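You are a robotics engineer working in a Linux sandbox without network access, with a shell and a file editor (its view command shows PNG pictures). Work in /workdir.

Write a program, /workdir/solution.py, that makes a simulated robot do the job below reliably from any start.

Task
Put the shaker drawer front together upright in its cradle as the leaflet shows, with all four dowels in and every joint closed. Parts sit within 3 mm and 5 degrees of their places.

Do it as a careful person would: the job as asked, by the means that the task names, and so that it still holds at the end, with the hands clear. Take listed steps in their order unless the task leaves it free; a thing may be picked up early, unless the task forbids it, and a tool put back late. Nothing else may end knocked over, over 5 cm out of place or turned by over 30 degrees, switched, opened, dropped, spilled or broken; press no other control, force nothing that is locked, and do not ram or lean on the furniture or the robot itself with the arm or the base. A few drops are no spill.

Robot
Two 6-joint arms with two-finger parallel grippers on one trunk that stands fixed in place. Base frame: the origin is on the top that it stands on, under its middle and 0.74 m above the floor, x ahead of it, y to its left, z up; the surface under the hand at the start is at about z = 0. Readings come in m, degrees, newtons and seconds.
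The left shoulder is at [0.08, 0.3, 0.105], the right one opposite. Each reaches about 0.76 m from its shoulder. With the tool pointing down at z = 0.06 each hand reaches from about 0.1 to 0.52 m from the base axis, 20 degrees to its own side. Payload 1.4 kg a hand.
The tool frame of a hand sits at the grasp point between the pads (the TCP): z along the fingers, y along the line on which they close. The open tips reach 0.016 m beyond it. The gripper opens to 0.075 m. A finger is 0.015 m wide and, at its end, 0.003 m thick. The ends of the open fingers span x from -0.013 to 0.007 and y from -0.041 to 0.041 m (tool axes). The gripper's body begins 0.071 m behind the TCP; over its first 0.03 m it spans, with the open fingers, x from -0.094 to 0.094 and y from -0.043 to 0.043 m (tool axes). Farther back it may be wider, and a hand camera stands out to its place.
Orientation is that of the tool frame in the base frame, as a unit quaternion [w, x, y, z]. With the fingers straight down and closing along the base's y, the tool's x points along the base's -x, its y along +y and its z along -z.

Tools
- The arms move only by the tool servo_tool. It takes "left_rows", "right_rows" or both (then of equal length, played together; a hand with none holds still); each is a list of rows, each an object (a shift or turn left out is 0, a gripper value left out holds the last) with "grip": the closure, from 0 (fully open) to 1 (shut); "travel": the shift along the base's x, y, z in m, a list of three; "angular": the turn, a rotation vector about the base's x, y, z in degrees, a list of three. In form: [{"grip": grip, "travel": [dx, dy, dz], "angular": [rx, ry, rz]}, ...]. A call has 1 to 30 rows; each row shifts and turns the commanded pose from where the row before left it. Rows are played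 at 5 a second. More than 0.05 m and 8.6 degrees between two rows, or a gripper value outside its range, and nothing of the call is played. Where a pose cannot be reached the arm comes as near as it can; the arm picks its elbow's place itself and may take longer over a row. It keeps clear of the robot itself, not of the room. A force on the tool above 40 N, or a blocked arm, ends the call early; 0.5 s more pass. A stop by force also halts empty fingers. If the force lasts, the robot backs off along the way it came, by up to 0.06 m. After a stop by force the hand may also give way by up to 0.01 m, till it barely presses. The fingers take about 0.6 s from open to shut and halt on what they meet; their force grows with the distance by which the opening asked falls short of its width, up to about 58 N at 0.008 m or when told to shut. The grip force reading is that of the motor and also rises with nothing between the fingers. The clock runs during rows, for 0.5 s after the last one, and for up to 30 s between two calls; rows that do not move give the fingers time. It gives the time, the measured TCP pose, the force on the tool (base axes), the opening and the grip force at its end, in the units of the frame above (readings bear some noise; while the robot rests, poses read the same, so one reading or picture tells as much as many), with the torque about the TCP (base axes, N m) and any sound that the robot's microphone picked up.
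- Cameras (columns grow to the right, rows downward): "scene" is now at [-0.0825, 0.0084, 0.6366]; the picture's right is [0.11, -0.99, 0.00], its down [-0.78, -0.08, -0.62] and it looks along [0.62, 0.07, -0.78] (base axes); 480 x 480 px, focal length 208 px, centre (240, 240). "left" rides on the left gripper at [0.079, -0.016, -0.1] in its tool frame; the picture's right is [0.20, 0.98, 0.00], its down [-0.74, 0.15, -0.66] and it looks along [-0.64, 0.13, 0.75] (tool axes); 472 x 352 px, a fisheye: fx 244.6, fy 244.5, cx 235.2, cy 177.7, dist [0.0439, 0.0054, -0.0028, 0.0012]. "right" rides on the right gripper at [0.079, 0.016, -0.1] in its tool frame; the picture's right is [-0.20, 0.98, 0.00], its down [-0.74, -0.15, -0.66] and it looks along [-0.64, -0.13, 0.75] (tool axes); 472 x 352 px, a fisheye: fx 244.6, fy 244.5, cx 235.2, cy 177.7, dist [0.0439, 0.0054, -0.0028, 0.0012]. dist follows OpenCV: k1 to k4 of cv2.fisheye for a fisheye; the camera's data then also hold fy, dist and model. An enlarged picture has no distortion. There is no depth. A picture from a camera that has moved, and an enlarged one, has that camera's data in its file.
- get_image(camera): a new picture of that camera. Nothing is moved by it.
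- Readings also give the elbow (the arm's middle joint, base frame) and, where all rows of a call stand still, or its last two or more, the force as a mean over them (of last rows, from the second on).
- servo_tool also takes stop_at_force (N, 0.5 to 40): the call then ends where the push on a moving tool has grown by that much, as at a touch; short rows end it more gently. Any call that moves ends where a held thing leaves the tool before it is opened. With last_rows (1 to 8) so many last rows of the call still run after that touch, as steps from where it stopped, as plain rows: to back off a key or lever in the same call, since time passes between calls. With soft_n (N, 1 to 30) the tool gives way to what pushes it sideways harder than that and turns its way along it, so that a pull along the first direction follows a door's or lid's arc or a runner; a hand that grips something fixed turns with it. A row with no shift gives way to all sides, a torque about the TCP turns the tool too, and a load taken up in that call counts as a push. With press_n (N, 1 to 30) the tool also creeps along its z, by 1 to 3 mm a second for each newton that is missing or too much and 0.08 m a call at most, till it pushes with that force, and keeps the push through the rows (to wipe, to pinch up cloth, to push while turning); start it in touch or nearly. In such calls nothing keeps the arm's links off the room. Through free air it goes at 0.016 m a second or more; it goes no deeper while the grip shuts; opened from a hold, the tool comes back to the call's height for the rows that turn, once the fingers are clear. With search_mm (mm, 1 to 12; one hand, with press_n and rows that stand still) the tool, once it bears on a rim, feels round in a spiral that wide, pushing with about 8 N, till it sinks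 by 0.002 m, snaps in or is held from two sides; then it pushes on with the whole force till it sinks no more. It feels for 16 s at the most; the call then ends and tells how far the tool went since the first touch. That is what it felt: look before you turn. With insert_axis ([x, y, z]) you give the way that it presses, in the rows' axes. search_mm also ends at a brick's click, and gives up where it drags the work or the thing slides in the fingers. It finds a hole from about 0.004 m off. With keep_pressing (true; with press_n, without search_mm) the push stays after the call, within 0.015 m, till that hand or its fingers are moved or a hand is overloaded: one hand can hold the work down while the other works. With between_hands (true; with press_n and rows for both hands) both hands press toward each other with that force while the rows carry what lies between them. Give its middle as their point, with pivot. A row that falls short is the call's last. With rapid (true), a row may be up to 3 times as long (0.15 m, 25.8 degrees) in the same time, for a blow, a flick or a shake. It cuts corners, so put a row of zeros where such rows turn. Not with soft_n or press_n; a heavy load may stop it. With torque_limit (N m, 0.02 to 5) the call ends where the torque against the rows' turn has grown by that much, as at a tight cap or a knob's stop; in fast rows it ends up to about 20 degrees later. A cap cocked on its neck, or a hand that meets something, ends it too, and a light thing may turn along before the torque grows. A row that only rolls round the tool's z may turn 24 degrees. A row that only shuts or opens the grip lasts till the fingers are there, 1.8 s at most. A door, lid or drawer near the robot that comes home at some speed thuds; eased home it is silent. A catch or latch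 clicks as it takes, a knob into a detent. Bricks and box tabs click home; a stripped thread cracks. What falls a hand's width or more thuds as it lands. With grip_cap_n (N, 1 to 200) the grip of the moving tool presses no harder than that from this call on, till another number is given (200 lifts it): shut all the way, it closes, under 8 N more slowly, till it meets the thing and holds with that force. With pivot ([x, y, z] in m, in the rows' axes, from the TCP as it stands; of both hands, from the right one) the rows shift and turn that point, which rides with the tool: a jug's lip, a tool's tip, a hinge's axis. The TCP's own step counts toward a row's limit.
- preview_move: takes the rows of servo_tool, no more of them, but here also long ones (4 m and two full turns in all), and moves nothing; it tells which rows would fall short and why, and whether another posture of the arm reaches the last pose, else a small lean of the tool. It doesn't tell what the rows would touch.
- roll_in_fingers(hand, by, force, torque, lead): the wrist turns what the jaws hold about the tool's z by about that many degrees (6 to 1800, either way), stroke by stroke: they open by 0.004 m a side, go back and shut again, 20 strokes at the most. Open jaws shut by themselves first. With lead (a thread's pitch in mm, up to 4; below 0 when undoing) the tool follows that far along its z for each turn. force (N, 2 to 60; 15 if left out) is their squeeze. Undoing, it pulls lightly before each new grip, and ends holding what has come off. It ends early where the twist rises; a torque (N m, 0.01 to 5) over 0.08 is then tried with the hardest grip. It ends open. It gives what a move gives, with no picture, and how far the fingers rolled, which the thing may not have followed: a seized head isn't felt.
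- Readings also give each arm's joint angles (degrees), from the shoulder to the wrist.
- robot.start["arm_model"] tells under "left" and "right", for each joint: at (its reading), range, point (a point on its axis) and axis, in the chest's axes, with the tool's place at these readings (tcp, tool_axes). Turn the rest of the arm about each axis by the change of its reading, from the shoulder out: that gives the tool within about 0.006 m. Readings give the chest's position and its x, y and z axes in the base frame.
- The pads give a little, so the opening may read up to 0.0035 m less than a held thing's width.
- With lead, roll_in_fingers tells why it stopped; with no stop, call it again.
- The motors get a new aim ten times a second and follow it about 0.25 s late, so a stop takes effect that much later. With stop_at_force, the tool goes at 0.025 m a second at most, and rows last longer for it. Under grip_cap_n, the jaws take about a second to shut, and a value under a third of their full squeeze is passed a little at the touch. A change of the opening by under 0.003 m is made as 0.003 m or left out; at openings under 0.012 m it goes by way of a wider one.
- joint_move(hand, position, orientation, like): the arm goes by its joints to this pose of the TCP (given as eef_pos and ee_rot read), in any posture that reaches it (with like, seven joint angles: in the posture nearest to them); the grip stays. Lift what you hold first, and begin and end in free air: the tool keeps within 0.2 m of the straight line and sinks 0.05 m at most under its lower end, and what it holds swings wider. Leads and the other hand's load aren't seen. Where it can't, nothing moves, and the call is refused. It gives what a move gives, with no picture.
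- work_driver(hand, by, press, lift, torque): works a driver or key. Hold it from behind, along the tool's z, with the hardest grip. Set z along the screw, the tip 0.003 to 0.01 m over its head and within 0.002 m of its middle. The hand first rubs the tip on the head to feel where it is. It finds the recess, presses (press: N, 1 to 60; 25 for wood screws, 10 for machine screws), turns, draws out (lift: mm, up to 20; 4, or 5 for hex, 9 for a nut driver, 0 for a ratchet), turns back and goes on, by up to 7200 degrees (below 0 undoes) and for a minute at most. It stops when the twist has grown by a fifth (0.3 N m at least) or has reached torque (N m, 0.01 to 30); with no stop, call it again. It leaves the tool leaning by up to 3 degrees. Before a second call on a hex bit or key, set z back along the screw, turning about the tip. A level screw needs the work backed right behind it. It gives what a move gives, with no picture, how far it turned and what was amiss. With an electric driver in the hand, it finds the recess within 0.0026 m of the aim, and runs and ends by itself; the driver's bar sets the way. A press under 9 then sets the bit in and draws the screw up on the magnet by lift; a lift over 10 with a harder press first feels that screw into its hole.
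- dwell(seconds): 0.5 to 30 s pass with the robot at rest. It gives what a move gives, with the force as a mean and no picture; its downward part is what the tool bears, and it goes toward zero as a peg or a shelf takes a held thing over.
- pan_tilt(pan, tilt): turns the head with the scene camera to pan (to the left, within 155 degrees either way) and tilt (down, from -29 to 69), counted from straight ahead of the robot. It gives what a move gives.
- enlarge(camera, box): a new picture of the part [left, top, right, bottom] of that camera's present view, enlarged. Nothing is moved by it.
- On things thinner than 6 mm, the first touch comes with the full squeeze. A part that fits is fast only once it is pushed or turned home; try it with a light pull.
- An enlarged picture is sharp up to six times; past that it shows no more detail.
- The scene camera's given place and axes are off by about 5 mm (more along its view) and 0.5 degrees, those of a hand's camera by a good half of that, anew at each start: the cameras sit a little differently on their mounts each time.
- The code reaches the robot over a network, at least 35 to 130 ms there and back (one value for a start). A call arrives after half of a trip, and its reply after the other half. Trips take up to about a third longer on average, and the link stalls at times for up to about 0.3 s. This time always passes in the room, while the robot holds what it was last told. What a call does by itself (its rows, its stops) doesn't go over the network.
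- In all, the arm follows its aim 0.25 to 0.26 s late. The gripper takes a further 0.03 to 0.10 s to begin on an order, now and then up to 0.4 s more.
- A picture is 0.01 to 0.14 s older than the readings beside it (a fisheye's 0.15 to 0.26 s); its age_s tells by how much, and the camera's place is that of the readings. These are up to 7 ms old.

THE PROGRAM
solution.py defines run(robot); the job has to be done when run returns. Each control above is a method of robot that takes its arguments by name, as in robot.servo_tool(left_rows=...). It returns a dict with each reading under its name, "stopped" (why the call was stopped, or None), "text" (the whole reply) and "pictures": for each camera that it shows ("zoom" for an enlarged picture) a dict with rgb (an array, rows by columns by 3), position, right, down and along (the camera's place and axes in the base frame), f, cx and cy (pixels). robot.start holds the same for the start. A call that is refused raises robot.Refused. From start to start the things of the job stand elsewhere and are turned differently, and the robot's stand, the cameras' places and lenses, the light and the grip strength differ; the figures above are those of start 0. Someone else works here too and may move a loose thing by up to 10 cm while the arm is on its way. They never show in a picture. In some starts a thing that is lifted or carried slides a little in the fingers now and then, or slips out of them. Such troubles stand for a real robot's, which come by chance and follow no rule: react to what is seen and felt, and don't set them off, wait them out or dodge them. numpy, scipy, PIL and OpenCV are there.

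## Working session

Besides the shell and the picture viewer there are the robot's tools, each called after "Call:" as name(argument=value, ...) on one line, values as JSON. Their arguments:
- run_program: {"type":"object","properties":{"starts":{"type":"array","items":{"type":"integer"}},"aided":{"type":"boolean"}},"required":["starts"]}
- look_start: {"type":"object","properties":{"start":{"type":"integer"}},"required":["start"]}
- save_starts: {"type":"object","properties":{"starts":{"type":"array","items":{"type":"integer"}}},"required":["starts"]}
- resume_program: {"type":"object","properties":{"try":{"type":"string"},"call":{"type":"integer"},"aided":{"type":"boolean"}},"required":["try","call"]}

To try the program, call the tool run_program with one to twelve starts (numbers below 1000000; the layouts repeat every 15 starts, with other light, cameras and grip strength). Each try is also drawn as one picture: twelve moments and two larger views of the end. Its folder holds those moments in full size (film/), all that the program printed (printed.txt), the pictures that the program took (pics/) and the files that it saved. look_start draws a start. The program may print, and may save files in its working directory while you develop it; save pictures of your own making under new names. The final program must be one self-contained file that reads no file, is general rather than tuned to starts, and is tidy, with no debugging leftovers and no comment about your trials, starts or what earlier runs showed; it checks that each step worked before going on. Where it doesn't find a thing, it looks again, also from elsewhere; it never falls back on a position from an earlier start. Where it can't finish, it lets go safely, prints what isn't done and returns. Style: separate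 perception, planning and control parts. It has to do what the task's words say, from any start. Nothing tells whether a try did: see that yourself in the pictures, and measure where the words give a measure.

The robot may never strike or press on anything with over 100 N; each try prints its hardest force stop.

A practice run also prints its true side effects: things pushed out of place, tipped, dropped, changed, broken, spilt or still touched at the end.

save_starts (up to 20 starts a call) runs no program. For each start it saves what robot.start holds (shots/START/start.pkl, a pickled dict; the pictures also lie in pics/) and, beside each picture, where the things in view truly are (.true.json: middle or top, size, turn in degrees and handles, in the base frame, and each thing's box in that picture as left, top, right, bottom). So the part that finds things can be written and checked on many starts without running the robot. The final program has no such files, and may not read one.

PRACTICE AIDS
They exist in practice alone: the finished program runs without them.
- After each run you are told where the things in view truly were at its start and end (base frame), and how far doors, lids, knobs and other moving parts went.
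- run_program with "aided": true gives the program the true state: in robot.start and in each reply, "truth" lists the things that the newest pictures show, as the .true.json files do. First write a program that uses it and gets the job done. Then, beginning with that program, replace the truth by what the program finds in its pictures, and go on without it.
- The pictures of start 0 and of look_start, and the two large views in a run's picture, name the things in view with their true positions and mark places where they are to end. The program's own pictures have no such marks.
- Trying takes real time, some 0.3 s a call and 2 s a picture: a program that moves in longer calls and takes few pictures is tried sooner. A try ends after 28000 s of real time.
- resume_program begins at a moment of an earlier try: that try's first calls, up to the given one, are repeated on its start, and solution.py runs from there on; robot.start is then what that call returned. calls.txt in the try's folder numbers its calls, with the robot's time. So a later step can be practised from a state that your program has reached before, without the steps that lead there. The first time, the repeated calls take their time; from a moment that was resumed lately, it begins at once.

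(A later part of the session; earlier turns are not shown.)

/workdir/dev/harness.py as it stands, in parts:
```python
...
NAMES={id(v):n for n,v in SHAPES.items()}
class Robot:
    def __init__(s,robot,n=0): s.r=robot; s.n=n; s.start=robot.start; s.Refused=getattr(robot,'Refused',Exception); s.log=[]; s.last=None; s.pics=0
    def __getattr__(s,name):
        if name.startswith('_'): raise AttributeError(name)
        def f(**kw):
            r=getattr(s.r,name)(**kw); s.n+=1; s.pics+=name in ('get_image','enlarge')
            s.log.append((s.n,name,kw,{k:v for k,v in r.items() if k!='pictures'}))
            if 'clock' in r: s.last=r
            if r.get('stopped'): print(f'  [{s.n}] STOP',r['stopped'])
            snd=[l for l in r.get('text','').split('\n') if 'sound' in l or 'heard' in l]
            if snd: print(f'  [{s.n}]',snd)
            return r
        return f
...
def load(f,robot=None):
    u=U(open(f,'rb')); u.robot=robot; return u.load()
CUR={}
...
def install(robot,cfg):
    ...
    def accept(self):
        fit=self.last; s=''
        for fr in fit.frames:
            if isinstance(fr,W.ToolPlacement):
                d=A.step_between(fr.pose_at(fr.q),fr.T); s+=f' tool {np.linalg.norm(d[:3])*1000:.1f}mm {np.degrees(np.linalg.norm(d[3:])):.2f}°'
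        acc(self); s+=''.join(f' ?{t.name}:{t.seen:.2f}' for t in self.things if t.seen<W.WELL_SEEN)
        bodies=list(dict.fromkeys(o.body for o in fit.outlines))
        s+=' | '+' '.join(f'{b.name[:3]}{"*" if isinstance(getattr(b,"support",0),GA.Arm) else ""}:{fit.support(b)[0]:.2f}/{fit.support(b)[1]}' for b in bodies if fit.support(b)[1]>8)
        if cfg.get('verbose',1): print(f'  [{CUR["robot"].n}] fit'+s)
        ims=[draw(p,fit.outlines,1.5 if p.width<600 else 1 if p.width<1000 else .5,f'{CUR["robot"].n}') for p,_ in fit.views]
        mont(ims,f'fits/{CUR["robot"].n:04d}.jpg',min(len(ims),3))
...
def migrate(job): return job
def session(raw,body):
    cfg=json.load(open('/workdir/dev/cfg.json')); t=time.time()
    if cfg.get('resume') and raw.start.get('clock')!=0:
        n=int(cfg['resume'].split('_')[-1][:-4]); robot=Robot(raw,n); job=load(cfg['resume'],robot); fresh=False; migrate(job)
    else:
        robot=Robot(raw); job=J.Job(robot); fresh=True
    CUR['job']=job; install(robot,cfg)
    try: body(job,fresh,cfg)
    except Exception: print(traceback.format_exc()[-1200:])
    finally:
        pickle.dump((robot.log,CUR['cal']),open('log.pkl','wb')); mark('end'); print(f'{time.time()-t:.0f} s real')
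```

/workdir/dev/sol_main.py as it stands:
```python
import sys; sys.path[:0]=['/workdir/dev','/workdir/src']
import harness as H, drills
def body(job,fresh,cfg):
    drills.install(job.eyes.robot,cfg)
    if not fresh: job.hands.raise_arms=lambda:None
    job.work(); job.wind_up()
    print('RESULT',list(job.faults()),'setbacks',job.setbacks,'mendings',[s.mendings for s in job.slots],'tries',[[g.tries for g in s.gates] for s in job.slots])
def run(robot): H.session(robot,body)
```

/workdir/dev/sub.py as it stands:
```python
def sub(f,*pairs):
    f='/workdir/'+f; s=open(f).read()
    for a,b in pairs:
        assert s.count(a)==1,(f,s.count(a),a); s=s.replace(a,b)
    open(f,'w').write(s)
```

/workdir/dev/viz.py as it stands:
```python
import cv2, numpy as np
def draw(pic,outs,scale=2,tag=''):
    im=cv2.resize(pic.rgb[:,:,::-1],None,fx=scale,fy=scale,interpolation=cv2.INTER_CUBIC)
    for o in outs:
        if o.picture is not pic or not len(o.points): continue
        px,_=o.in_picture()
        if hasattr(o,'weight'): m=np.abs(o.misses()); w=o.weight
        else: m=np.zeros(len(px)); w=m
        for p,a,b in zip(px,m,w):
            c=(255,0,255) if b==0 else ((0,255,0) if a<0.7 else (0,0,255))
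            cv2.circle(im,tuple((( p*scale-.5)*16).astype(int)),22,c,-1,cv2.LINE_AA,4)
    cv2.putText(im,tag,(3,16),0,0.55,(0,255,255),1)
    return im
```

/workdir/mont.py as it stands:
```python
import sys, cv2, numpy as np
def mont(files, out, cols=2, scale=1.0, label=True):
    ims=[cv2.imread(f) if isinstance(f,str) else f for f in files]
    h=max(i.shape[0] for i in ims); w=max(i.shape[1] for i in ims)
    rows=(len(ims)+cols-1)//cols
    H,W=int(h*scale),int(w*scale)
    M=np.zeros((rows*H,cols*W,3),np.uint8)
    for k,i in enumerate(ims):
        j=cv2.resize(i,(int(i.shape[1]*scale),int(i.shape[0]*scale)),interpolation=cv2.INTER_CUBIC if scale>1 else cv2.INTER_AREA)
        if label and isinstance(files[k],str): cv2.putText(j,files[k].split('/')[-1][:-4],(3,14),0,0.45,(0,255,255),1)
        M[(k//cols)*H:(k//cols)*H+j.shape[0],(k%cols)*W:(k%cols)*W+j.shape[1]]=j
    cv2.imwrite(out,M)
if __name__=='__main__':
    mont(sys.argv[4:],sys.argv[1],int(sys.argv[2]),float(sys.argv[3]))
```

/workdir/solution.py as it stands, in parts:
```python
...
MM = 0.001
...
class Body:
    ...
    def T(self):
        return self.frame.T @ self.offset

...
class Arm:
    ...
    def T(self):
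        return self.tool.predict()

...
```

```bash
cd /workdir && cat src/b_edges.py
```

```text
from a_geometry import *
# ======================================================================================
# Perception: pictures, and fitting the drawings to the edges in them
# ======================================================================================

# A tint is log red/green, log blue/green and, with little weight, log brightness. These are the
# tints of each material's upright and level faces, less that of the table.
TINTS = {"table": ((0.0, 0.0, -0.08), (0.0, 0.0, 0.0)),
         "wood": ((0.28, -0.17, 0.0), (0.21, -0.05, 0.12)),
         "brown": ((0.38, -0.18, -0.14), (0.38, -0.13, -0.03)),
         "dowel": ((0.51, -0.37, -0.06), (0.38, -0.18, 0.08)),
         "panel": ((0.18, 0.06, -0.04), (0.17, 0.06, 0.05)),
         "paper": ((0.16, 0.06, 0.06), (0.16, 0.06, 0.11)),
         "robot": ((0.17, 0.08, -0.2), (0.17, 0.08, -0.15)),
         "room": ((0.17, 0.06, 0.03), (0.17, 0.06, 0.03))}
MATERIALS = list(TINTS)
TINT_TABLE = np.array(list(TINTS.values()))
CLEAR_CUT = 0.09  # the least change of tint by which an edge is known from a shadow
TABLE, PAPER, ROBOT, ROOM = (MATERIALS.index(name) for name in ("table", "paper", "robot", "room"))


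class Frame:
    """A pose that a fit may change."""

    def __init__(self, T):
        self.T = np.array(T)


class Body:
    """A shape that rides on a frame."""

    def __init__(self, name, shape, frame, offset=None):
        self.name, self.shape, self.frame = name, shape, frame
        self.offset = np.eye(4) if offset is None else offset

    @property
    def T(self):
        return self.frame.T @ self.offset

    def corners(self):
        return transform(self.T, self.shape.corners)


class Picture:
    """An image with its lens model; `frame` is the pose of the camera that took it."""

    def __init__(self, data, frame=None):
        self.rgb = np.asarray(data["rgb"])
        self.height, self.width = self.rgb.shape[:2]
        self.focal = np.array([data["f"], data.get("fy", data["f"])], float)
        self.fisheye = np.array(data["dist"], float) if data.get("model") == "fisheye" else None
        self.centre = np.array([data["cx"], data["cy"]], float)
        axes = np.array([data["right"], data["down"], data["along"]], float).T
        self.given = pose(Rotation.from_matrix(axes).as_matrix(), data["position"])
        self.frame = frame or Frame(self.given)
        self._smoothed = {}

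    def _bend(self, angle):
        return angle * np.polyval(np.r_[self.fisheye[::-1], 1.0], angle ** 2)

    def pixels(self, local):
        """Pixel coordinates of points in the camera's own axes."""
        if self.fisheye is None:
            return self.centre + self.focal * local[..., :2] / np.maximum(local[..., 2:], 1e-4)
        across = np.maximum(np.linalg.norm(local[..., :2], axis=-1, keepdims=True), 1e-9)
        return self.centre + self.focal * local[..., :2] / across * self._bend(np.arctan2(across, local[..., 2:]))

    def project(self, points):
        return self.pixels(transform(inverse(self.frame.T), points))

    def rays(self, pixels):
        """Unit directions, in the world's axes, that the pixels look along."""
        xy = (pixels - self.centre) / self.focal
        if self.fisheye is None:
            local = unit(np.c_[xy, np.ones(len(xy))])
        else:
            bent = np.maximum(np.linalg.norm(xy, axis=1, keepdims=True), 1e-9)
            angle = bent.copy()
            for _ in range(6):
                angle *= bent / self._bend(angle)
            local = np.c_[xy / bent * np.sin(angle), np.cos(angle)]
        return local @ self.frame.T[:3, :3].T

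    def contains(self, pixels, border=0.0):
        return np.all((pixels > border) & (pixels < np.array([self.width, self.height]) - border), axis=-1)

    def colours(self, pixels, blur=0.7):
        """Smoothed colour at the pixels (any leading shape)."""
        if blur not in self._smoothed:
            self._smoothed[blur] = cv2.GaussianBlur(self.rgb.astype(np.float32), (0, 0), blur)
        at = (pixels - 0.5).astype(np.float32)
        at = at.reshape(len(at), -1, 2)
        found = cv2.remap(self._smoothed[blur], at[..., 0], at[..., 1], cv2.INTER_CUBIC,
                          borderMode=cv2.BORDER_REPLICATE)
        return np.maximum(found, 0).reshape(pixels.shape[:-1] + (3,))


def tint_of(colours):
    logs = np.log(colours + 6.0)
    return np.stack([logs[..., 0] - logs[..., 1], logs[..., 2] - logs[..., 1], 0.2 * logs[..., 1]], -1)


def cast(origin, directions, bodies):
    """What each ray meets first: distance, material, surface normal and index of the body."""
    count = len(directions)
    distance, material, owner = np.full(count, 9.0), np.full(count, ROOM), np.full(count, -1)
    normal = np.tile(UP, (count, 1))
    for index, body in enumerate(bodies):
        T = body.T
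        start, along = transform(inverse(T), origin), directions @ T[:3, :3]
        for solid in body.shape.solids:
            to_centre = solid.centre - start
            near = np.flatnonzero(to_centre @ to_centre - (along @ to_centre) ** 2 < solid.radius ** 2)
            if not len(near):
                continue
            slope = along[near] @ solid.planes[:, :3].T
            slope[np.abs(slope) < 1e-12] = 1e-12
            reach = -(solid.planes[:, :3] @ start + solid.planes[:, 3]) / slope
            entering = np.where(slope < 0, reach, -np.inf)
            face, enter = entering.argmax(1), entering.max(1)
            hit = (enter < np.where(slope > 0, reach, np.inf).min(1)) & (enter > 0) & (enter < distance[near])
            rays = near[hit]
            distance[rays], material[rays], owner[rays] = enter[hit], MATERIALS.index(solid.material), index
            normal[rays] = solid.planes[face[hit], :3] @ T[:3, :3].T
    return distance, material, normal, owner


class Outline:
    """Points on those edges of a body that a picture should show, and the change of tint across each.

    A point is clear where that change is large, and plain where it is small or where anything may lie behind."""

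    def __init__(self, picture, body, scene, spacing=7.0, gap=2.5):
        self.picture, self.body = picture, body
        eye = picture.frame.T[:3, 3]
        points, tangents, edge, share = self._spread(body.shape, transform(inverse(body.T), eye), spacing)
        self.points, self.tangents, self.edge, self.share = points, tangents, edge, share
        self.contrast, self.trust = np.zeros((len(points), 3)), np.ones(len(points))
        self.is_clear = self.is_plain = np.zeros(len(points), bool)
        pixels, normals = self.in_picture()
        inside = picture.contains(pixels, 4.0) & (self.local()[:, 2] > 0.02)
        self._keep(inside)
        pixels, normals = pixels[inside], normals[inside]
        if not len(pixels):
            return
        offsets = np.array([-gap, -0.3, 0.0, 0.3, gap])
        probes = pixels[:, None] + offsets[:, None] * normals[:, None]
        rays = picture.rays(probes.reshape(-1, 2))
        distance, material, surface, _ = (a.reshape((len(pixels), 5) + a.shape[1:]) for a in cast(eye, rays, scene))
        hits = rays.reshape(-1, 5, 3) * distance[..., None]

        def same_face(i, j):
            return ((material[:, i] == material[:, j]) & ((surface[:, i] * surface[:, j]).sum(1) > 0.9)
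                    & (np.abs(((hits[:, i] - hits[:, j]) * surface[:, i]).sum(1)) < 0.5 * MM))

        seen = distance[:, 2] > np.linalg.norm(self.local(), axis=1) - 0.3 * MM
        distinct = ~same_face(1, 3) | body.shape.is_rim[self.edge]
        is_round = material == MATERIALS.index("dowel")
        alone = ((same_face(0, 1) | is_round[:, :2].all(1)) & (same_face(3, 4) | is_round[:, 3:].all(1)))
        boundary = (material[:, 1] != material[:, 3]) & (material[:, [0, 4]] == material[:, [1, 3]]).all(1)
        tints = TINT_TABLE[material, (surface[..., 2] > 0.6).astype(int)]
        self.contrast = (tints[:, 3] - tints[:, 1]) * (material[:, 3] != material[:, 1])[:, None]
        self.trust = np.where(alone, 1.0, 0.15)
        is_tinted = np.linalg.norm(self.contrast, axis=1) > CLEAR_CUT
        self.is_clear = is_tinted & (material != ROOM).all(1)
        self.is_plain = ~is_tinted | (np.isin(material, (PAPER, ROOM)).any(1) & (body.shape is not LEAFLET))
        unscreened = (material != ROBOT).all(1) | ((body.shape.material == "robot") & boundary)
        self._keep(seen & distinct & (alone | boundary) & unscreened)

    def _spread(self, shape, eye, spacing):
        ends, normals = shape.edges, shape.edge_normals
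        facing = np.einsum("ekj,ej->ek", normals, eye - ends.mean(1)) > 0
        sharp = (((normals[:, 0] * normals[:, 1]).sum(1) < 0.82)
                 & (shape.rounding * self.picture.focal[0] < 2 * np.linalg.norm(eye - ends.mean(1), axis=1)))
        wanted = np.where(shape.is_rim, facing[:, 0], (facing[:, 0] != facing[:, 1]) | (facing.all(1) & sharp))
        edge = np.flatnonzero(wanted)
        a, b = ends[edge, 0], ends[edge, 1]
        span = np.arccos(np.clip((unit(a - eye) * unit(b - eye)).sum(1), -1, 1)) * self.picture.focal[0]
        counts = np.clip(np.maximum(span / spacing, np.minimum(span / 3, 4)), 1, 300).astype(int) * (span > 1.0)
        share = np.concatenate([(np.arange(n) + 0.5) / n for n in counts] + [[]])
        edge = np.repeat(edge, counts)
        a, b = ends[edge, 0], ends[edge, 1]
        return a + share[:, None] * (b - a), unit(b - a), edge, share

    def _keep(self, mask):
        for name in ("points", "tangents", "edge", "share", "contrast", "trust", "is_clear", "is_plain"):
            setattr(self, name, getattr(self, name)[mask])

    def local(self):
        return transform(inverse(self.picture.frame.T) @ self.body.T, self.points)

    def in_picture(self):
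        """Where the points fall in the picture, and the edge normals there."""
        relative = inverse(self.picture.frame.T) @ self.body.T
        local = transform(relative, self.points)
        pixels = self.picture.pixels(local)
        along = self.picture.pixels(local + 1e-4 * self.tangents @ relative[:3, :3].T) - pixels
        return pixels, unit(np.c_[-along[:, 1], along[:, 0]] + 1e-12)

    def match(self, reach):
        """Looks across each point, up to `reach` pixels away, for the edge that it stands for."""
        pixels, normals = self.in_picture()
        self.normals, self.found, self.weight = normals, pixels, np.zeros(len(pixels))
        if not len(pixels):
            return
        stride, blur = (0.5, 0.6) if reach < 7 else (1.0, 1.2)
        offsets = np.arange(-math.ceil(reach / stride) - 3, math.ceil(reach / stride) + 4) * stride
        sideways = np.c_[normals[:, 1], -normals[:, 0]][:, None] * 1.5
        line = pixels[:, None] + offsets[:, None] * normals[:, None]
        profile = sum(self.picture.colours(line + k * sideways, blur) for k in (-1, 0, 1)) / 3
        before, after = profile[:, :-4], profile[:, 4:]
        offsets = offsets[2:-2]
        strength = np.linalg.norm(after - before, axis=2)
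        size = np.linalg.norm(self.contrast, axis=1, keepdims=True)
        change = tint_of(after) - tint_of(before)
        agreement = (change * self.contrast[:, None]).sum(2) / np.maximum(size, CLEAR_CUT) ** 2
        relative = strength / (np.linalg.norm(after + before, axis=2) / 2 + 40)
        merit = np.maximum(np.clip(agreement / 0.35, 0, 1) * (size > CLEAR_CUT),
                           0.6 * np.clip(relative / 0.09, 0, 1) * self.is_plain[:, None] * (reach < 7))
        peak = np.zeros_like(strength, bool)
        peak[:, 1:-1] = (strength[:, 1:-1] >= strength[:, :-2]) & (strength[:, 1:-1] > strength[:, 2:])
        merit = merit * peak * (relative > 0.025) * self.picture.contains(line[:, 2:-2], 1.5)
        best = (merit * np.sqrt(relative) * np.exp(-0.5 * (offsets / (0.7 * reach)) ** 2))[:, 1:-1].argmax(1) + 1
        rows = np.arange(len(pixels))
        left, middle, right = (strength[rows, best + k] for k in (-1, 0, 1))
        vertex = np.clip(0.5 * (left - right) / np.minimum(left - 2 * middle + right, -1e-6), -0.5, 0.5)
        self.found = pixels + (offsets[best] + vertex * stride)[:, None] * normals
        self.weight = np.where(merit[rows, best] > 0.25, merit[rows, best], 0.0) * (self.trust if reach < 7 else 1.0)

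    def merits(self, poses):
        """Roughly how many of the points lie on an edge of the picture with the body in each of these poses."""
        picture = self.picture
        gap = max(2.5, 1.2 * MM * picture.focal[0] / np.median(np.linalg.norm(self.local(), axis=1)))
        pixels, across = picture.project(placed(poses, self.points)), gap * self.in_picture()[1]
        before, after = (picture.colours(pixels + e * across, round(gap / 1.6)) for e in SIDES)
        size = np.maximum(np.linalg.norm(self.contrast, axis=1), CLEAR_CUT)
        agreement = ((tint_of(after) - tint_of(before)) * self.contrast).sum(2) / size ** 2
        relative = np.linalg.norm(after - before, axis=2) / (np.linalg.norm(after + before, axis=2) / 2 + 40)
        merit = np.maximum(np.where(self.is_clear, np.clip(agreement / 0.7, -1, 1), 0.0),
                           np.where(self.is_plain, 0.5 * np.clip(relative / 0.15, 0, 1), -1.0))
        return (merit * picture.contains(pixels)).sum(1)

    def misses(self):
        return ((self.picture.pixels(self.local()) - self.found) * self.normals).sum(1)

    def slopes(self):
        """How the misses change with a step of the camera's frame and of the body's frame."""
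        local = self.local()
        base = self.picture.pixels(local)
        gradient = np.stack([((self.picture.pixels(local + 1e-6 * axis) - base) * self.normals).sum(1) / 1e-6
                             for axis in np.eye(3)], 1)
        in_frame = gradient @ (inverse(self.picture.frame.T) @ self.body.frame.T)[:3, :3]
        on_frame = transform(self.body.offset, self.points)
        return -np.c_[gradient, np.cross(local, gradient)], np.c_[in_frame, np.cross(on_frame, in_frame)]

    def variances(self):
        """Variance of each miss. The points of one edge share the drawing's error, so they count less."""
        group = np.where(self.body.shape.is_short[self.edge], 0, self.edge + 1)
        fellows = np.bincount(group)[group]
        drawing = 0.1 * MM * self.picture.focal[0] / np.linalg.norm(self.local(), axis=1)
        return 0.4 ** 2 + 0.5 * fellows * (0.25 ** 2 + drawing ** 2)

    def hits(self):
        """Which points have an edge of the picture right under them."""
        return (self.weight > 0) & (np.abs(self.misses()) < 1.2)


def spread(shifts, turns):
    """Covariance of a pose from standard deviations in mm and degrees, along and about its own axes."""
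    return np.diag(np.r_[np.broadcast_to(shifts, 3) * MM, np.broadcast_to(turns, 3) * DEG] ** 2)


def carried(T):
    """Matrix that turns a step of one frame into the step of a frame that rides on it at T."""
    Rt = T[:3, :3].T
    return np.block([[Rt, Rt @ np.cross(np.eye(3), T[:3, 3]).T], [np.zeros((3, 3)), Rt]])


class Tie:
    """The belief that a frame stands at `expected`, in the axes of the frame `base` or of the world."""

    def __init__(self, frame, covariance, base=None, expected=None):
        self.frame, self.base, self.information = frame, base, np.linalg.inv(covariance)
        self.expected = self.actual() if expected is None else expected

    def actual(self):
        return self.frame.T if self.base is None else inverse(self.base.T) @ self.frame.T


class Fit:
    """Moves the tied frames until the outlines of the bodies lie on the edges in the pictures."""

    def __init__(self, views, scene, ties):
        self.views, self.scene, self.ties = views, scene, ties
        self.frames = list(dict.fromkeys(tie.frame for tie in ties))
        self.outlines, self.information = [], None

    def run(self, reaches=(14, 8, 5, 3, 2)):
        for reach in reaches:
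            outlines = (Outline(picture, body, self.scene) for picture, bodies in self.views for body in bodies)
            self.outlines = [outline for outline in outlines if len(outline.points)]
            for outline in self.outlines:
                outline.match(reach)
            for _ in range(3):
                self._improve(max(reach / 2.5, 0.8))
        return self

    def _columns(self, count, *slopes):
        J = np.zeros((count, 6 * len(self.frames)))
        for frame, slope in slopes:
            if frame in self.frames:
                first = 6 * self.frames.index(frame)
                J[:, first:first + 6] += slope
        return J

    def _improve(self, tolerance):
        H, g = 0.0, 0.0
        for tie in self.ties:
            J = self._columns(6, (tie.frame, np.eye(6)), (tie.base, -carried(tie.actual())))
            H = H + J.T @ tie.information @ J
            g = g - J.T @ tie.information @ step_between(tie.expected, tie.actual())
        for outline in self.outlines:
            misses = outline.misses()
            weight = outline.weight / (1 + (misses / tolerance) ** 2) ** 2 / outline.variances()
            J = self._columns(len(misses), *zip((outline.picture.frame, outline.body.frame), outline.slopes()))
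            H, g = H + J.T @ (J * weight[:, None]), g - J.T @ (weight * misses)
        self.information = H
        for frame, step in zip(self.frames, np.linalg.solve(H, g).reshape(-1, 6)):
            frame.T = nudged(frame.T, step)

    def covariance(self, frame, base=None):
        """Uncertainty of a frame, in the world or as seen from another frame."""
        relative = frame.T if base is None else inverse(base.T) @ frame.T
        J = self._columns(6, (frame, np.eye(6)), (base, -carried(relative)))
        return J @ np.linalg.solve(self.information, J.T)

    def support(self, body=None, picture=None):
        """The share of the clear-cut edge points that were found, and their number."""
        hits = [o.hits()[o.is_clear] for o in self.outlines if body in (None, o.body) and picture in (None, o.picture)]
        hits = np.concatenate(hits + [[]])
        return hits.sum() / (len(hits) + 1), len(hits)

    def evidence(self):
        """Edge points that were found, less those that were not."""
        return sum((o.trust * np.where(o.hits(), np.minimum(o.weight / o.trust / 0.6, 1.0), -0.7)).sum()
                   for o in self.outlines)


def best_shift(picture, bodies, scene, reach):
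    """The bodies' middle in the picture, and the shift in pixels that lays their outlines best on its edges."""
    pixels, normals, contrast = np.zeros((0, 2)), np.zeros((0, 2)), np.zeros((0, 3))
    for outline in (Outline(picture, body, scene) for body in bodies):
        if len(outline.points):
            pixels, normals, contrast = (np.vstack([old, new[outline.is_clear]]) for old, new in zip(
                (pixels, normals, contrast), outline.in_picture() + (outline.contrast,)))
    if len(pixels) < 8:
        return picture.centre, np.zeros(2)
    steps = np.arange(-reach, reach + 1, 2.0)
    shifts = np.stack(np.meshgrid(steps, steps), -1).reshape(-1, 2)
    at, across = pixels[:, None] + shifts, 3 * normals[:, None]
    change = tint_of(picture.colours(at + across, 2.0)) - tint_of(picture.colours(at - across, 2.0))
    agreement = (change * contrast[:, None]).sum(2) / (contrast ** 2).sum(1)[:, None]
    merit = (np.clip(agreement, -0.7, 0.7) * picture.contains(at)).mean(0)
    return pixels.mean(0), shifts[(merit - 0.03 * (shifts ** 2).sum(1) / reach ** 2).argmax()]


def mosaic(wide, tiles, scale):
    """One picture, `scale` times the size of the wide one, with the enlarged tiles pasted in."""
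    data = dict(wide, f=wide["f"] * scale, cx=wide["cx"] * scale, cy=wide["cy"] * scale)
    data["rgb"] = cv2.resize(np.asarray(wide["rgb"]), None, fx=scale, fy=scale, interpolation=cv2.INTER_CUBIC)
    for tile in tiles:
        k = data["f"] / tile["f"]
        placing = np.array([[k, 0, data["cx"] - 0.5 - k * (tile["cx"] - 0.5)],
                            [0, k, data["cy"] - 0.5 - k * (tile["cy"] - 0.5)]])
        pasted = data["rgb"].copy()
        cv2.warpAffine(np.asarray(tile["rgb"]), placing, pasted.shape[1::-1], pasted, cv2.INTER_LINEAR,
                       cv2.BORDER_TRANSPARENT)
        covered = (pasted != data["rgb"]).any(2)
        exposure = data["rgb"][covered].mean(0) / pasted[covered].mean(0)
        data["rgb"][covered] = np.minimum(pasted[covered] * exposure + 0.5, 255)
    return data
```

```bash
cd /workdir && P=runs/034_start116/pics; python mont.py view/a.jpg 4 0.8 $P/409_left.png $P/415_left.png $P/424_left.png $P/433_left.png $P/441_left.png $P/446_left.png $P/451_left.png $P/456_left.png $P/505_right.png $P/510_right.png $P/519_right.png $P/523_right.png $P/531_right.png $P/536_right.png $P/549_right.png $P/557_right.png $P/566_right.png $P/571_right.png $P/583_right.png $P/811_right.png; ls $P | grep -E '^(46[0-9])' | grep png | tr '\n' ' '
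```

```text
4600_zoom.png 4601_zoom.png 4608_right.png 4609_zoom.png 460_scene.png 4610_zoom.png 4616_right.png 4617_zoom.png 4618_zoom.png 461_zoom.png 4624_right.png 4625_zoom.png 4626_zoom.png 4629_right.png 462_zoom.png 4630_zoom.png 4631_zoom.png 4639_right.png 463_zoom.png 4640_zoom.png 4646_right.png 4647_zoom.png 464_zoom.png 4653_right.png 4654_zoom.png 4656_right.png 4657_zoom.png 465_zoom.png 4665_right.png 4666_zoom.png 4667_zoom.png 466_zoom.png 4673_right.png 4674_zoom.png 4675_zoom.png 4678_right.png 4679_zoom.png 467_zoom.png 4680_zoom.png 4682_right.png 4683_zoom.png 4684_zoom.png 468_zoom.png 4694_right.png 4695_zoom.png 
```

View /workdir/view/a.jpg

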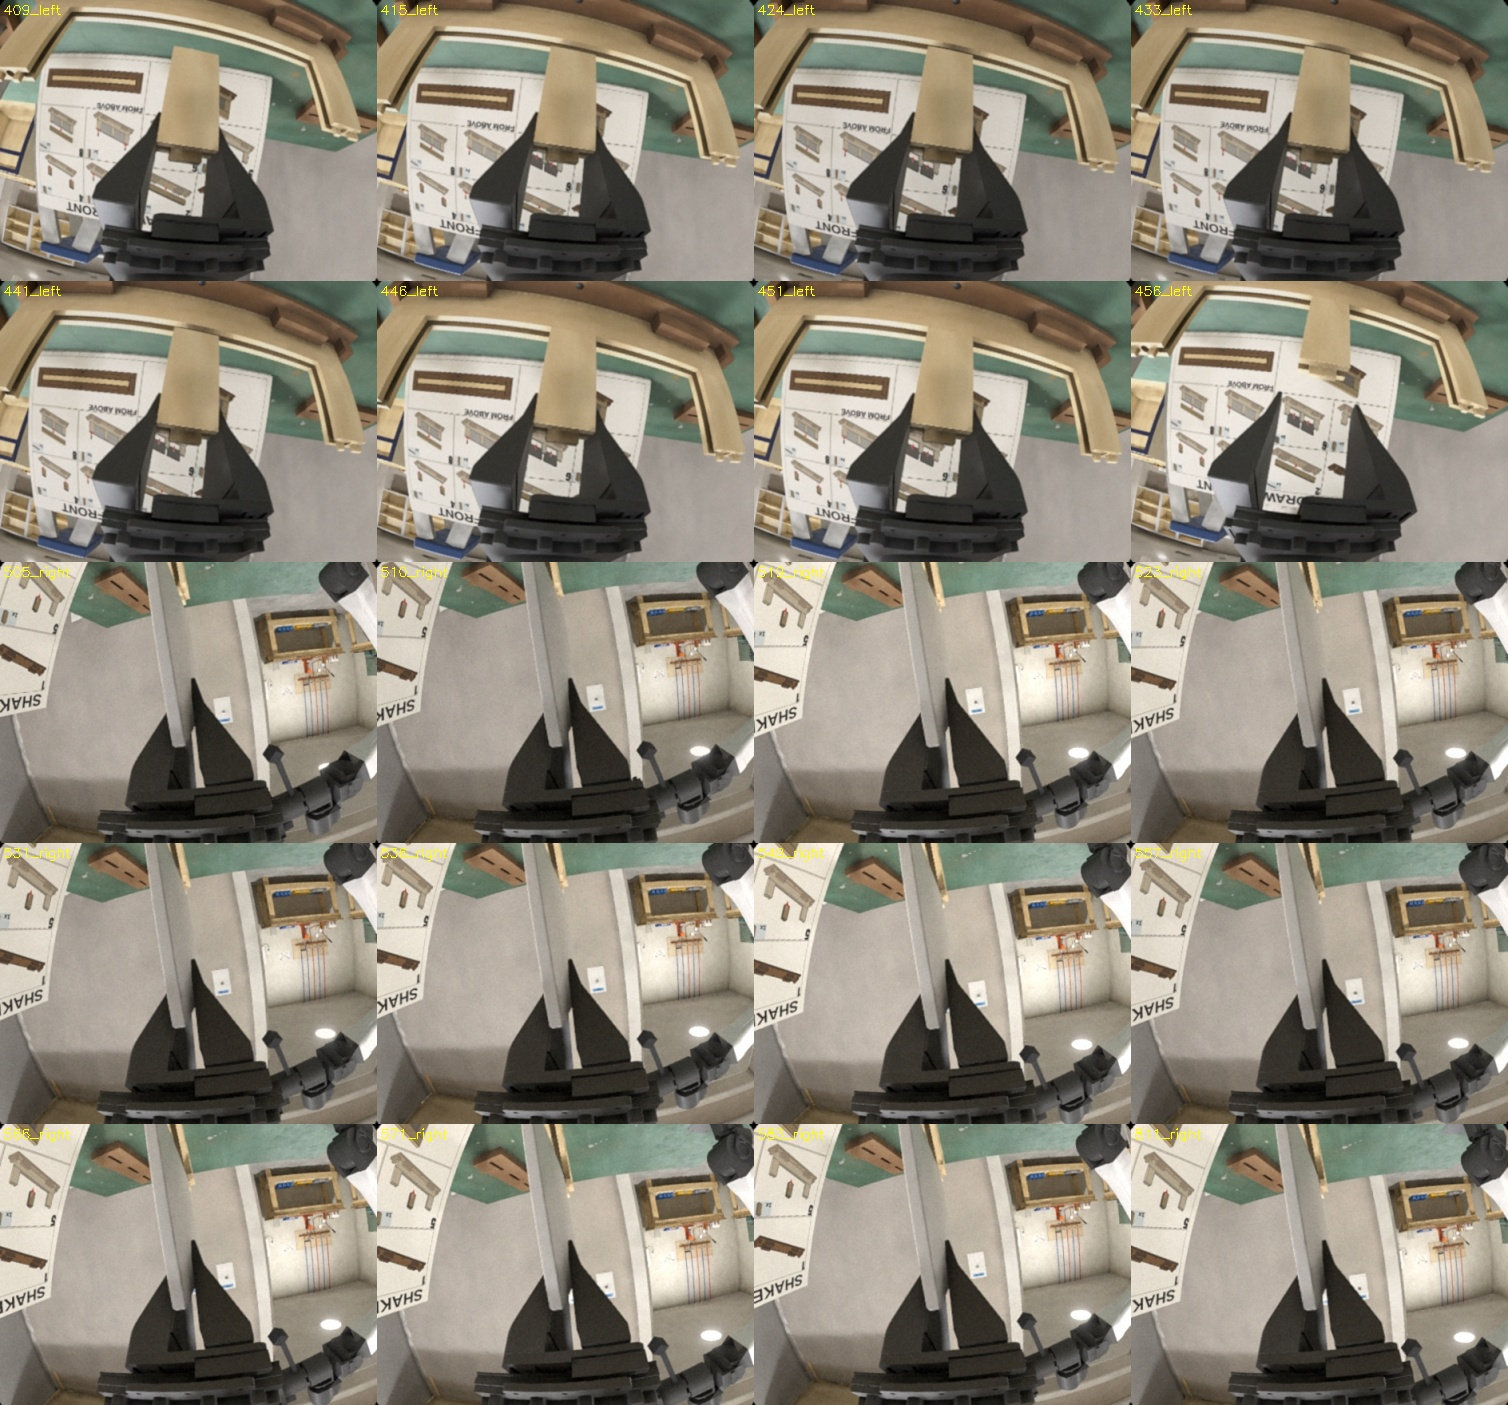

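```bash
cd /workdir && cat src/f2_planner.py && sed -n 1,60p dev/drills.py && grep -n "truth" dev/*.py | head -20
```

```text
from f_plans import *
# ======================================================================================
# Planning: which arm takes which part how
# ======================================================================================

HAND_OVER = 2.5  # the costs of these detours, in the terms of `strain`
SLIDING = 2.0
STOPPING_SHORT = {45 * MM: 2.5, 70 * MM: 6.0, 90 * MM: 10.0}  # letting a part go this high up in its grooves
SLIDE_LIMITS = (38 * MM, 23 * DEG)  # how far from its own place a holder may be left
MEETING_SPACE = np.array([[0.12, -0.12, 0.16], [0.36, 0.12, 0.36]])


class Planner:
    """Weighs the ways in which the two arms can get a part from where it is to its slot."""

    def __init__(self, world, arms, bed):
        self.world, self.arms, self.bed = world, arms, bed
        self.fixtures = [Body("pole", POLE, Frame(shift(-0.1)))]
        self.random, self.whim = np.random.default_rng(0), 0.0

    def vary(self, costs):
        """With some whim, a plan that has failed is not made again in just the same way."""
        return costs + self.whim * self.random.random(np.shape(costs))

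    def free_arms(self):
        return [arm for arm in self.arms if arm.held is None]

    def other(self, arm):
        return self.arms[1 - self.arms.index(arm)]

    def obstacles(self, arm, without=(), other_arm=True):
        bodies = [thing for thing in self.world.things() if thing is not arm.held and thing not in without]
        bodies += self.other(arm).bodies()[0 if other_arm else -1:]
        return Obstacles(bodies + self.fixtures, self.world.table)

    def space(self, arm, without=()):
        return Space(arm.chain, arm.spheres(), self.obstacles(arm, without))

    def seat(self, slot):
        self.world.things()
        return slot.footing.axes(self.world.cradle, self.bed) @ slot.nominal

    def heights(self, slot, part):
        """How high the two ends of a part are above its seat."""
        seat, ends = self.seat(slot), ends_of(part.shape)
        return (transform(part.T, ends) - transform(seat, ends))[:, 2]

    def off_centre(self, slot, part):
        return abs((inverse(self.seat(slot)) @ part.T)[0, 3])

    def is_home(self, slot, leeway=0.0):
        is_centred = slot.shape is not MUNTIN or self.off_centre(slot, slot.part) < 2.2 * MM + leeway / 2
        return is_centred and self.heights(slot, slot.part).max() < slot.seat.home + leeway

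    def at_gate(self, slot, gate, above):
        """The pose of a part whose tips are this high over the mouths of a gate."""
        self.world.things()
        axes = gate.axes(self.world.cradle, self.bed)
        rise = np.mean(gate.mouths(self.world.cradle)[:, 2] - transform(axes, gate.points)[:, 2])
        return shift(z=rise) @ axes @ gate.offset(above) @ slot.nominal

    def holding_costs(self, arm, shape, poses, grasps, without=()):
        obstacles = self.obstacles(arm, without, False)
        return reach_costs(arm.chain, arm.camera.relative[:3, 3], obstacles, shape, poses, grasps)

    def pick_costs(self, arm, part, grasps):
        return self.holding_costs(arm, part.shape, [part.T, shift(z=PICK_LIFT) @ part.T], grasps, [part])

    def place_costs(self, arm, slot, grasps):
        first, last = slot.gates[0], slot.gates[-1]
        way_in = [self.at_gate(slot, first, slot.clear + 6 * MM), self.at_gate(slot, last, 0.0)]
        carried_parts = [other.held for other in self.arms]
        costs, flips = self.holding_costs(arm, slot.shape, [self.seat(slot)] + way_in, grasps, carried_parts)
        for height, extra in STOPPING_SHORT.items():
            if height < last.height and extra < costs.min() + 3:
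                poses = [shift(z=height) @ self.seat(slot)] + way_in
                short, short_flips = self.holding_costs(arm, slot.shape, poses, grasps, carried_parts)
                is_better = short + extra < costs
                costs[is_better], flips[is_better] = short[is_better] + extra, short_flips[is_better]
        return costs + [grasp.cost for grasp in grasps], flips

    def prospects(self, slot):
        """For each arm: the cost of placing with each grasp, and that of doing so after handing over."""
        direct = {arm: self.place_costs(arm, slot, GRASPS[slot.shape])[0] for arm in self.arms}
        return {arm: (direct[arm], HAND_OVER + min(direct[self.other(arm)].min(), HAND_OVER + direct[arm].min()))
                for arm in self.arms}

    @staticmethod
    def onward(prospect, grasps):
        direct, detour = prospect
        return np.minimum(direct, detour + 0.3 * np.array([grasp.cost for grasp in grasps]))

    def loose_parts(self, shape):
        return [part for part in self.world.parts
                if part.shape is shape and part.frame and part.support in [None] + self.world.holders]

    def pick(self, slot, prospects):
        """The cost, the arm, the part and the grasp of the best way to begin; None if there is none."""
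        grasps, options = GRASPS[slot.shape], []
        for arm, part in itertools.product(self.arms, self.loose_parts(slot.shape)):
            costs, flips = self.pick_costs(arm, part, grasps)
            costs = self.vary(costs + self.onward(prospects[arm], grasps)) + 5 * (part.seen < UNSEEN)
            best = costs.argmin()
            if np.isfinite(costs[best]):
                options.append((costs[best], arm, part, grasps[best].on(flips[best])))
        return min(options, key=lambda option: option[0], default=None)

    def repick(self, part, goal, without=()):
        """The arm and the grasp for moving a part from where it stands to a pose nearby; None if there is none."""
        grasps, options = GRASPS[part.shape], []
        poses = [part.T, goal, shift(z=PICK_LIFT / 2) @ part.T]
        for arm in self.free_arms():
            costs, flips = self.holding_costs(arm, part.shape, poses, grasps, [part, *without])
            costs = self.vary(costs + [grasp.cost for grasp in grasps])
            best = costs.argmin()
            if np.isfinite(costs[best]):
                options.append((costs[best], arm, grasps[best].on(flips[best])))
        return min(options, key=lambda option: option[0])[1:] if options else None

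    def pressing(self, point, force):
        """The arm, the tool's axes and the point of its shut fingers with which to press on a point, or None."""
        tilts, yaws = (a.ravel() * DEG for a in np.meshgrid(np.r_[-55:-5:5, 10:60:5], np.arange(0, 360, 10)))
        poses = np.tile(np.eye(4), (len(tilts), 1, 1))
        poses[:, :3, :3] = about(2, yaws) @ about(1, math.pi - tilts)
        tips = TIP_EDGES[(poses[:, 2, 0] > 0).astype(int)]
        poses[:, :3, 3] = point - np.einsum("nij,nj->ni", poses[:, :3, :3], tips)
        options = []
        for arm in self.free_arms():
            q = arm.chain.solve(np.array([shift(z=above * MM) @ poses for above in (0, 20)]))
            centres, radii = tool_spheres(0.0, arm.camera.relative[:3, 3])
            behind = centres[:, 2] < -5 * MM
            gaps = Space(arm.chain, (centres[behind], radii[behind]), self.obstacles(arm, (), False)).clearance(q[0])
            costs = self.vary(strain(arm.chain.margin(q).min(0), gaps) + (tilts / (30 * DEG)) ** 2 + q[0, :, 4] ** 2)
            for i in np.flatnonzero(np.isfinite(costs)):
                urged = q[0, i] + arm.chain.force_torques(q[0, i], -force * UP, tips[i]) / STIFFNESS
                options.append((costs[i] + strain(arm.chain.margin(urged) + 3 * DEG), arm, poses[i, :3, :3], tips[i]))
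        best = min(options, key=lambda option: option[0], default=[math.inf])
        return best[1:] if np.isfinite(best[0]) else None

    def lookout(self, arm, spot):
        """A posture, high over the table, in which the hand's camera looks at a spot; None if there is none."""
        q = self.random.uniform(arm.chain.low + 8 * DEG, arm.chain.high - 8 * DEG, (20000, 6))
        tools = arm.chain.forward(q)
        cameras = tools @ arm.camera.relative
        misses = np.linalg.norm(cameras[:, :3, 3] + 0.35 * cameras[:, :3, 2] - spot, axis=1) + 0.1 * cameras[:, 2, 2]
        q = q[np.argsort(misses + (arm.chain.margin(q) < 5 * DEG) + (tools[:, 2, 3] < 0.2))[:40]]
        return next(iter(q[self.space(arm).clearance(q) > 30 * MM]), None)

    def resting_place(self, arm):
        """A pose of the tool in which its load lies low, just over a free part of the table; None if there is none."""
        table, space = self.world.table, self.space(arm)
        load = transform(arm.held.frame.relative, arm.held.shape.corners)
        poses = arm.chain.forward(self.random.uniform(arm.chain.low, arm.chain.high, (100000, 6)))
        poses = poses[(poses[:, 2, 2] < -0.5) & (poses[:, 0, 3] > 0.1)]
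        corners = placed(poses, load)
        poses[:, 2, 3] += 3 * MM - corners[..., 2].min(1)
        inland = np.minimum(corners[..., :2] - table[0], table[1] - corners[..., :2]).min((1, 2))
        fit = np.flatnonzero((inland > 0.08) & (arm.chain.margin(arm.chain.solve(poses)) > 8 * DEG))
        poses = poses[fit[np.argsort(np.ptp(corners[fit, :, 2], axis=1))[:1500]]]
        if not len(poses):
            return None
        is_free = space.clearance(arm.chain.solve(poses)) > 1 * MM
        space.obstacles.table = None
        room = np.minimum(space.clearance(arm.chain.solve(poses)), 25 * MM) * is_free
        return poses[room.argmax()] if room.max() > 10 * MM else None

    def better_place(self, holder, prospects):
        """Where near its home a holder lets its parts be taken best, one for each of the prospects.

        None if no place is worth the sliding."""
        parts = self.world.contents(holder)
        grasps = GRASPS[parts[0].shape]
        onward = [{arm: self.onward(prospect[arm], grasps) for arm in self.arms} for prospect in prospects]

        def cost_at(T):
            costs = np.full((len(parts), len(onward)), 30.0)
            for (row, part), arm in itertools.product(enumerate(parts), self.arms):
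                at = T @ part.frame.relative
                picking = reach_costs(arm.chain, None, None, part.shape, [at, shift(z=PICK_LIFT) @ at], grasps)[0]
                costs[row] = np.minimum(costs[row], [(picking + rest[arm]).min() for rest in onward])
            return min(costs[order, range(len(order))].sum() for order in itertools.permutations(range(len(parts))))

        reach, swing = SLIDE_LIMITS
        others = Obstacles([thing for thing in self.world.things() if thing is not holder and thing not in parts]
                           + [arm.bodies()[-1] for arm in self.arms])
        rim, options = holder.shape.skin(0.015), [(cost_at(holder.T) - SLIDING, None)]
        shifts = [(0, 0)] + [share * reach * np.array([math.cos(a), math.sin(a)])
                             for share in (0.5, 1.0) for a in np.arange(0, 360, 30) * DEG]
        for (x, y), yaw in itertools.product(shifts, np.linspace(-swing, swing, 7)):
            T = shift(x, y) @ holder.home @ turn(z=yaw)
            gaps = others.gaps(placed(np.array([blend(holder.T, T, share) for share in (0, 0.5, 1)]), rim), 0.0)
            if gaps[1:].min() > min(gaps[0], 12 * MM):
                options.append((cost_at(T) + 0.4 * (math.hypot(x, y) / reach) ** 2 + 0.4 * (yaw / swing) ** 2, T))
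        return min(options, key=lambda option: option[0])[1]

    def meeting(self, giver, costs):
        """A posture in which the giver can hand its part over, and the grasp, cheap by `costs`, to take it with."""
        taker, part = self.other(giver), giver.held
        options = self._second_grasps(giver, costs)
        poses = np.tile(np.eye(4), (20000, 1, 1))
        poses[:, :3, :3] = Rotation.random(len(poses), random_state=0).as_matrix()
        poses[:, :3, 3] = self.random.uniform(*MEETING_SPACE, (len(poses), 3))
        poses = poses @ inverse(part.frame.relative)
        backs = np.array([shift(z=-back) for back in (0, BACK_OFF, 1.5 * BACK_OFF)])
        giving = giver.chain.solve(poses @ backs[:2, None])
        chosen = np.flatnonzero(giver.chain.margin(giving).min(0) > 10 * DEG)
        space = Space(giver.chain, giver.spheres(), self.obstacles(giver, (), False))
        chosen = chosen[space.clearance(giving[0, chosen]) > 30 * MM]
        if not options or not len(chosen):
            return None
        giving, poses = giving[:, chosen], poses[chosen]
        targets = (poses @ part.frame.relative)[:, None] @ np.array([grasp.T for grasp in options])
        taking = taker.chain.solve(targets @ backs[:, None, None])
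        total = (strain(taker.chain.margin(taking).min(0)) + [grasp.cost for grasp in options]
                 + (strain(giver.chain.margin(giving).min(0)) + poses[:, 2, 2] + 5 * poses[:, 2, 3])[:, None]
                 + targets[..., 2, 2])
        bodies = [thing for thing in self.world.things() if thing is not part] + self.fixtures + giver.bodies()[-1:]
        spheres = tool_spheres(FULL_OPENING, taker.camera.relative[:3, 3])
        for row, column in zip(*np.unravel_index(np.argsort(total, axis=None)[:300], total.shape)):
            obstacles = Obstacles(bodies + link_bodies(giver.chain, giving[0, row]), self.world.table)
            if np.isfinite(total[row, column]) and Space(taker.chain, spheres, obstacles).clearance(
                    taking[:, row, column]).min() > 25 * MM:
                return giving[0, row], options[column]
        return None

    def _second_grasps(self, giver, costs):
        """Grasps, with their costs, for which the giver's fingers leave room."""
        part = giver.held
        grasps = [Grasp(flip @ grasp.T, grasp.width, cost) for cost, grasp in zip(costs, GRASPS[part.shape])
                  if cost < costs.min() + 6 for flip in SYMMETRIES[part.shape]]
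        grasps = [grasps[i] for i in self.random.permutation(len(grasps))[:1200]]
        if not grasps:
            return []
        gripper = Obstacles(gripper_bodies(Frame(np.eye(4)), giver.opening + FINGER_ROOM))
        centres, radii = tool_spheres(grasps[0].width + FINGER_ROOM, self.other(giver).camera.relative[:3, 3])
        poses = part.frame.relative @ np.array([grasp.T for grasp in grasps])
        apart = [poses] + [moved for back in (BACK_OFF / 2, BACK_OFF)
                           for moved in (poses @ shift(z=-back), shift(z=back) @ poses)]
        gaps = np.min([gripper.gaps(placed(moved, centres), radii) for moved in apart], axis=0)
        for grasp, crowding in zip(grasps, strain(np.inf, gaps / 2)):
            grasp.cost += crowding
        return sorted((grasp for grasp in grasps if np.isfinite(grasp.cost)), key=lambda grasp: grasp.cost)[:60]
"""dev only: practice of the recovery code. 'lay' puts a picked part down gently and forgets it; 'shift' makes the belief of a loose thing wrong."""
import pickle, numpy as np, harness as H
import i_job as J
from i_job import *
def install(robot,cfg):
    here=robot.start['left_eef_pos']+robot.start['right_eef_pos']; todo=None
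    for S,drills in cfg.get('drills',{}).items():
        s=pickle.load(open(f'/workdir/shots/{S}/start.pkl','rb'))
        if np.allclose(list(s['left_eef_pos'])+list(s['right_eef_pos']),list(here),atol=2e-4): todo={k:list(v) for k,v in drills.items()}; rng=np.random.default_rng(int(S))
    print('drills',todo)
    if not todo: return
    fetch=J.Job.fetch
    def drilled(job,slot,prospects):
        if slot.name in todo.get('shift',[]):
            todo['shift'].remove(slot.name); part=job.planner.pick(slot,prospects)[2]; loose=part.support or part; w=job.world
            others=Obstacles([t for t in w.things() if t is not loose and t.support is not loose]+[a.bodies()[-1] for a in job.arms]); was=loose.T.copy()
            for _ in range(300):
                a=rng.uniform(0,6.28); r=rng.uniform(.04,.1); T=shift(r*np.cos(a),r*np.sin(a))@about_point(was[:3,3],turn(z=rng.uniform(-.25,.25)))@was
                if others.gaps(transform(T,loose.shape.skin(.01))[None],0.)[0]>12*MM:
                    loose.frame.relative=T; w.things(); o=job.planner.pick(slot,prospects)
                    if o and (o[2].support or o[2]) is loose and o[0]<14: break
            else: T=was
            loose.frame.relative=T; loose.home=T; w.things(); print('DRILL shift',loose.name,(T-was)[:2,3]/MM)
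        fetch(job,slot,prospects)
        if slot.name in todo.get('lay',[]):
            todo['lay'].remove(slot.name); print('DRILL lay'); job.hands.set_down(job.carrier()); job.setbacks-=1
            raise Setback('laid down as a drill')
    J.Job.fetch=drilled
dev/data.py:6:def truth(S):
dev/data.py:19:    for x in truth(S):
dev/dropset.py:8:def truth(run,k,name): return [t for t in pickle.load(open(f'{run}/truth_{k}.pkl','rb')) if name in t['name'] and 'holder' not in t['name']]
dev/dropset.py:10:    now=truth(run,k,part.name); old=[t['centre'] for t in truth(run,prev,part.name)] if prev is not None else [p.T[:3,3] for p in job.world.things() if p.shape is part.shape]
dev/probe_drop.py:16:    print([t for t in r.get("truth") or [] if "dowel" in str(t)][:5])
dev/sol_drop.py:34:            robot.dwell(seconds=2); near=robot.get_image(camera=arm.hand); H.dump((job,arm,part,at,near['pictures'],near.get('truth')),f'near_{k}.pkl')
dev/sol_drop.py:37:            r=robot.get_image(camera='scene'); pickle.dump(r['truth'],open(f'truth_{k}.pkl','wb'))
dev/sol_drop.py:38:            print('DROP',k,slot.name,f'share {share:.2f} from',(at[:3,3]*1000).round(),[(t['centre'],t['tilt']) for t in r['truth'] if part.name in t['name'] and 'holder' not in t['name']])
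dev/t_search.py:10:    M=TableMap(p); tr=truth(S); txt=''
```

```bash
cd /workdir && PYTHONPATH=dev:$PYTHONPATH python - <<'E'
from sub import sub
sub('dev/harness.py',
("            r=getattr(s.r,name)(**kw); s.n+=1;","            if s.n>=CUR.get('limit',10**9): raise Enough()\n            r=getattr(s.r,name)(**kw); s.n+=1;"),
("class Robot:","class Enough(BaseException): pass\nclass Robot:"),
("            if 'clock' in r: s.last=r\n","            if 'clock' in r: s.last=r\n            if name=='get_image': s.truth=list(r.get('truth') or [])\n            if name=='enlarge': s.truth=getattr(s,'truth',[])+list(r.get('truth') or [])\n"),
("        if cfg.get('verbose',1): print(f'  [{CUR[\"robot\"].n}] fit'+s)\n","        s+=truth_note(self.things)\n        if cfg.get('verbose',1): print(f'  [{CUR[\"robot\"].n}] fit'+s)\n"),
("def install(robot,cfg):","""def truth_note(things):
    tr=CUR['robot'].__dict__.get('truth') or []; job=CUR.get('job')
    def err(t):
        c=[np.array(x['centre']) for x in tr if t.name in x['name'] and 'holder' not in x['name'] and 'centre' in x]
        if not c: return None
        d=min((t.T[:3,3]-x for x in c),key=np.linalg.norm); return d if np.linalg.norm(d)<.04 else None
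    held=[t for t in things if isinstance(t.support,GA.Arm)]; bed=[t for t in things if t.shape is J.RAIL and isinstance(t.frame,W.Seating)]
    if not held or not bed or err(held[0]) is None: return ''
    if err(bed[0]) is not None: CUR['bed']=err(bed[0])
    return f' ERR {(err(held[0])-CUR.get("bed",0))/MM}'
def install(robot,cfg):"""),
("    except Exception: print(traceback.format_exc()[-1200:])","    except Enough: print('call limit')\n    except Exception: print(traceback.format_exc()[-1200:])"),
("    CUR['job']=job; install(robot,cfg)\n","""    CUR['job']=job; install(robot,cfg); CUR['limit']=cfg.get('limit',10**9)
    for S,n in cfg.get('limits',{}).items():
        if is_start(raw,S): CUR['limit']=n
"""),
("def session(raw,body):","""def is_start(raw,S):
    s=pickle.load(open(f'/workdir/shots/{S}/start.pkl','rb'))
    return np.array_equal(s['pictures']['scene']['position'],raw.start['pictures']['scene']['position']) if 'scene' in raw.start['pictures'] else False
def session(raw,body):"""))
E
echo '{"verbose":1,"limit":700,"limits":{"117":300,"116":640}}' > dev/cfg.json; cp dev/sol_main.py solution.py; ls shots | tr '\n' ' '
```

```text
0 1 10 11 12 13 14 15 16 17 18 19 2 20 21 22 23 24 25 26 27 28 29 3 33 37 4 45 48 5 52 56 57 58 59 6 60 67 7 8 9 
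```

Call:
save_starts(starts=[113,116,117])

```text
shots/113: start.pkl, pics/000_scene.true.json, pics/000_right.true.json, pics/000_left.true.json
shots/116: start.pkl, pics/000_scene.true.json, pics/000_right.true.json, pics/000_left.true.json
shots/117: start.pkl, pics/000_scene.true.json, pics/000_right.true.json, pics/000_left.true.json
```

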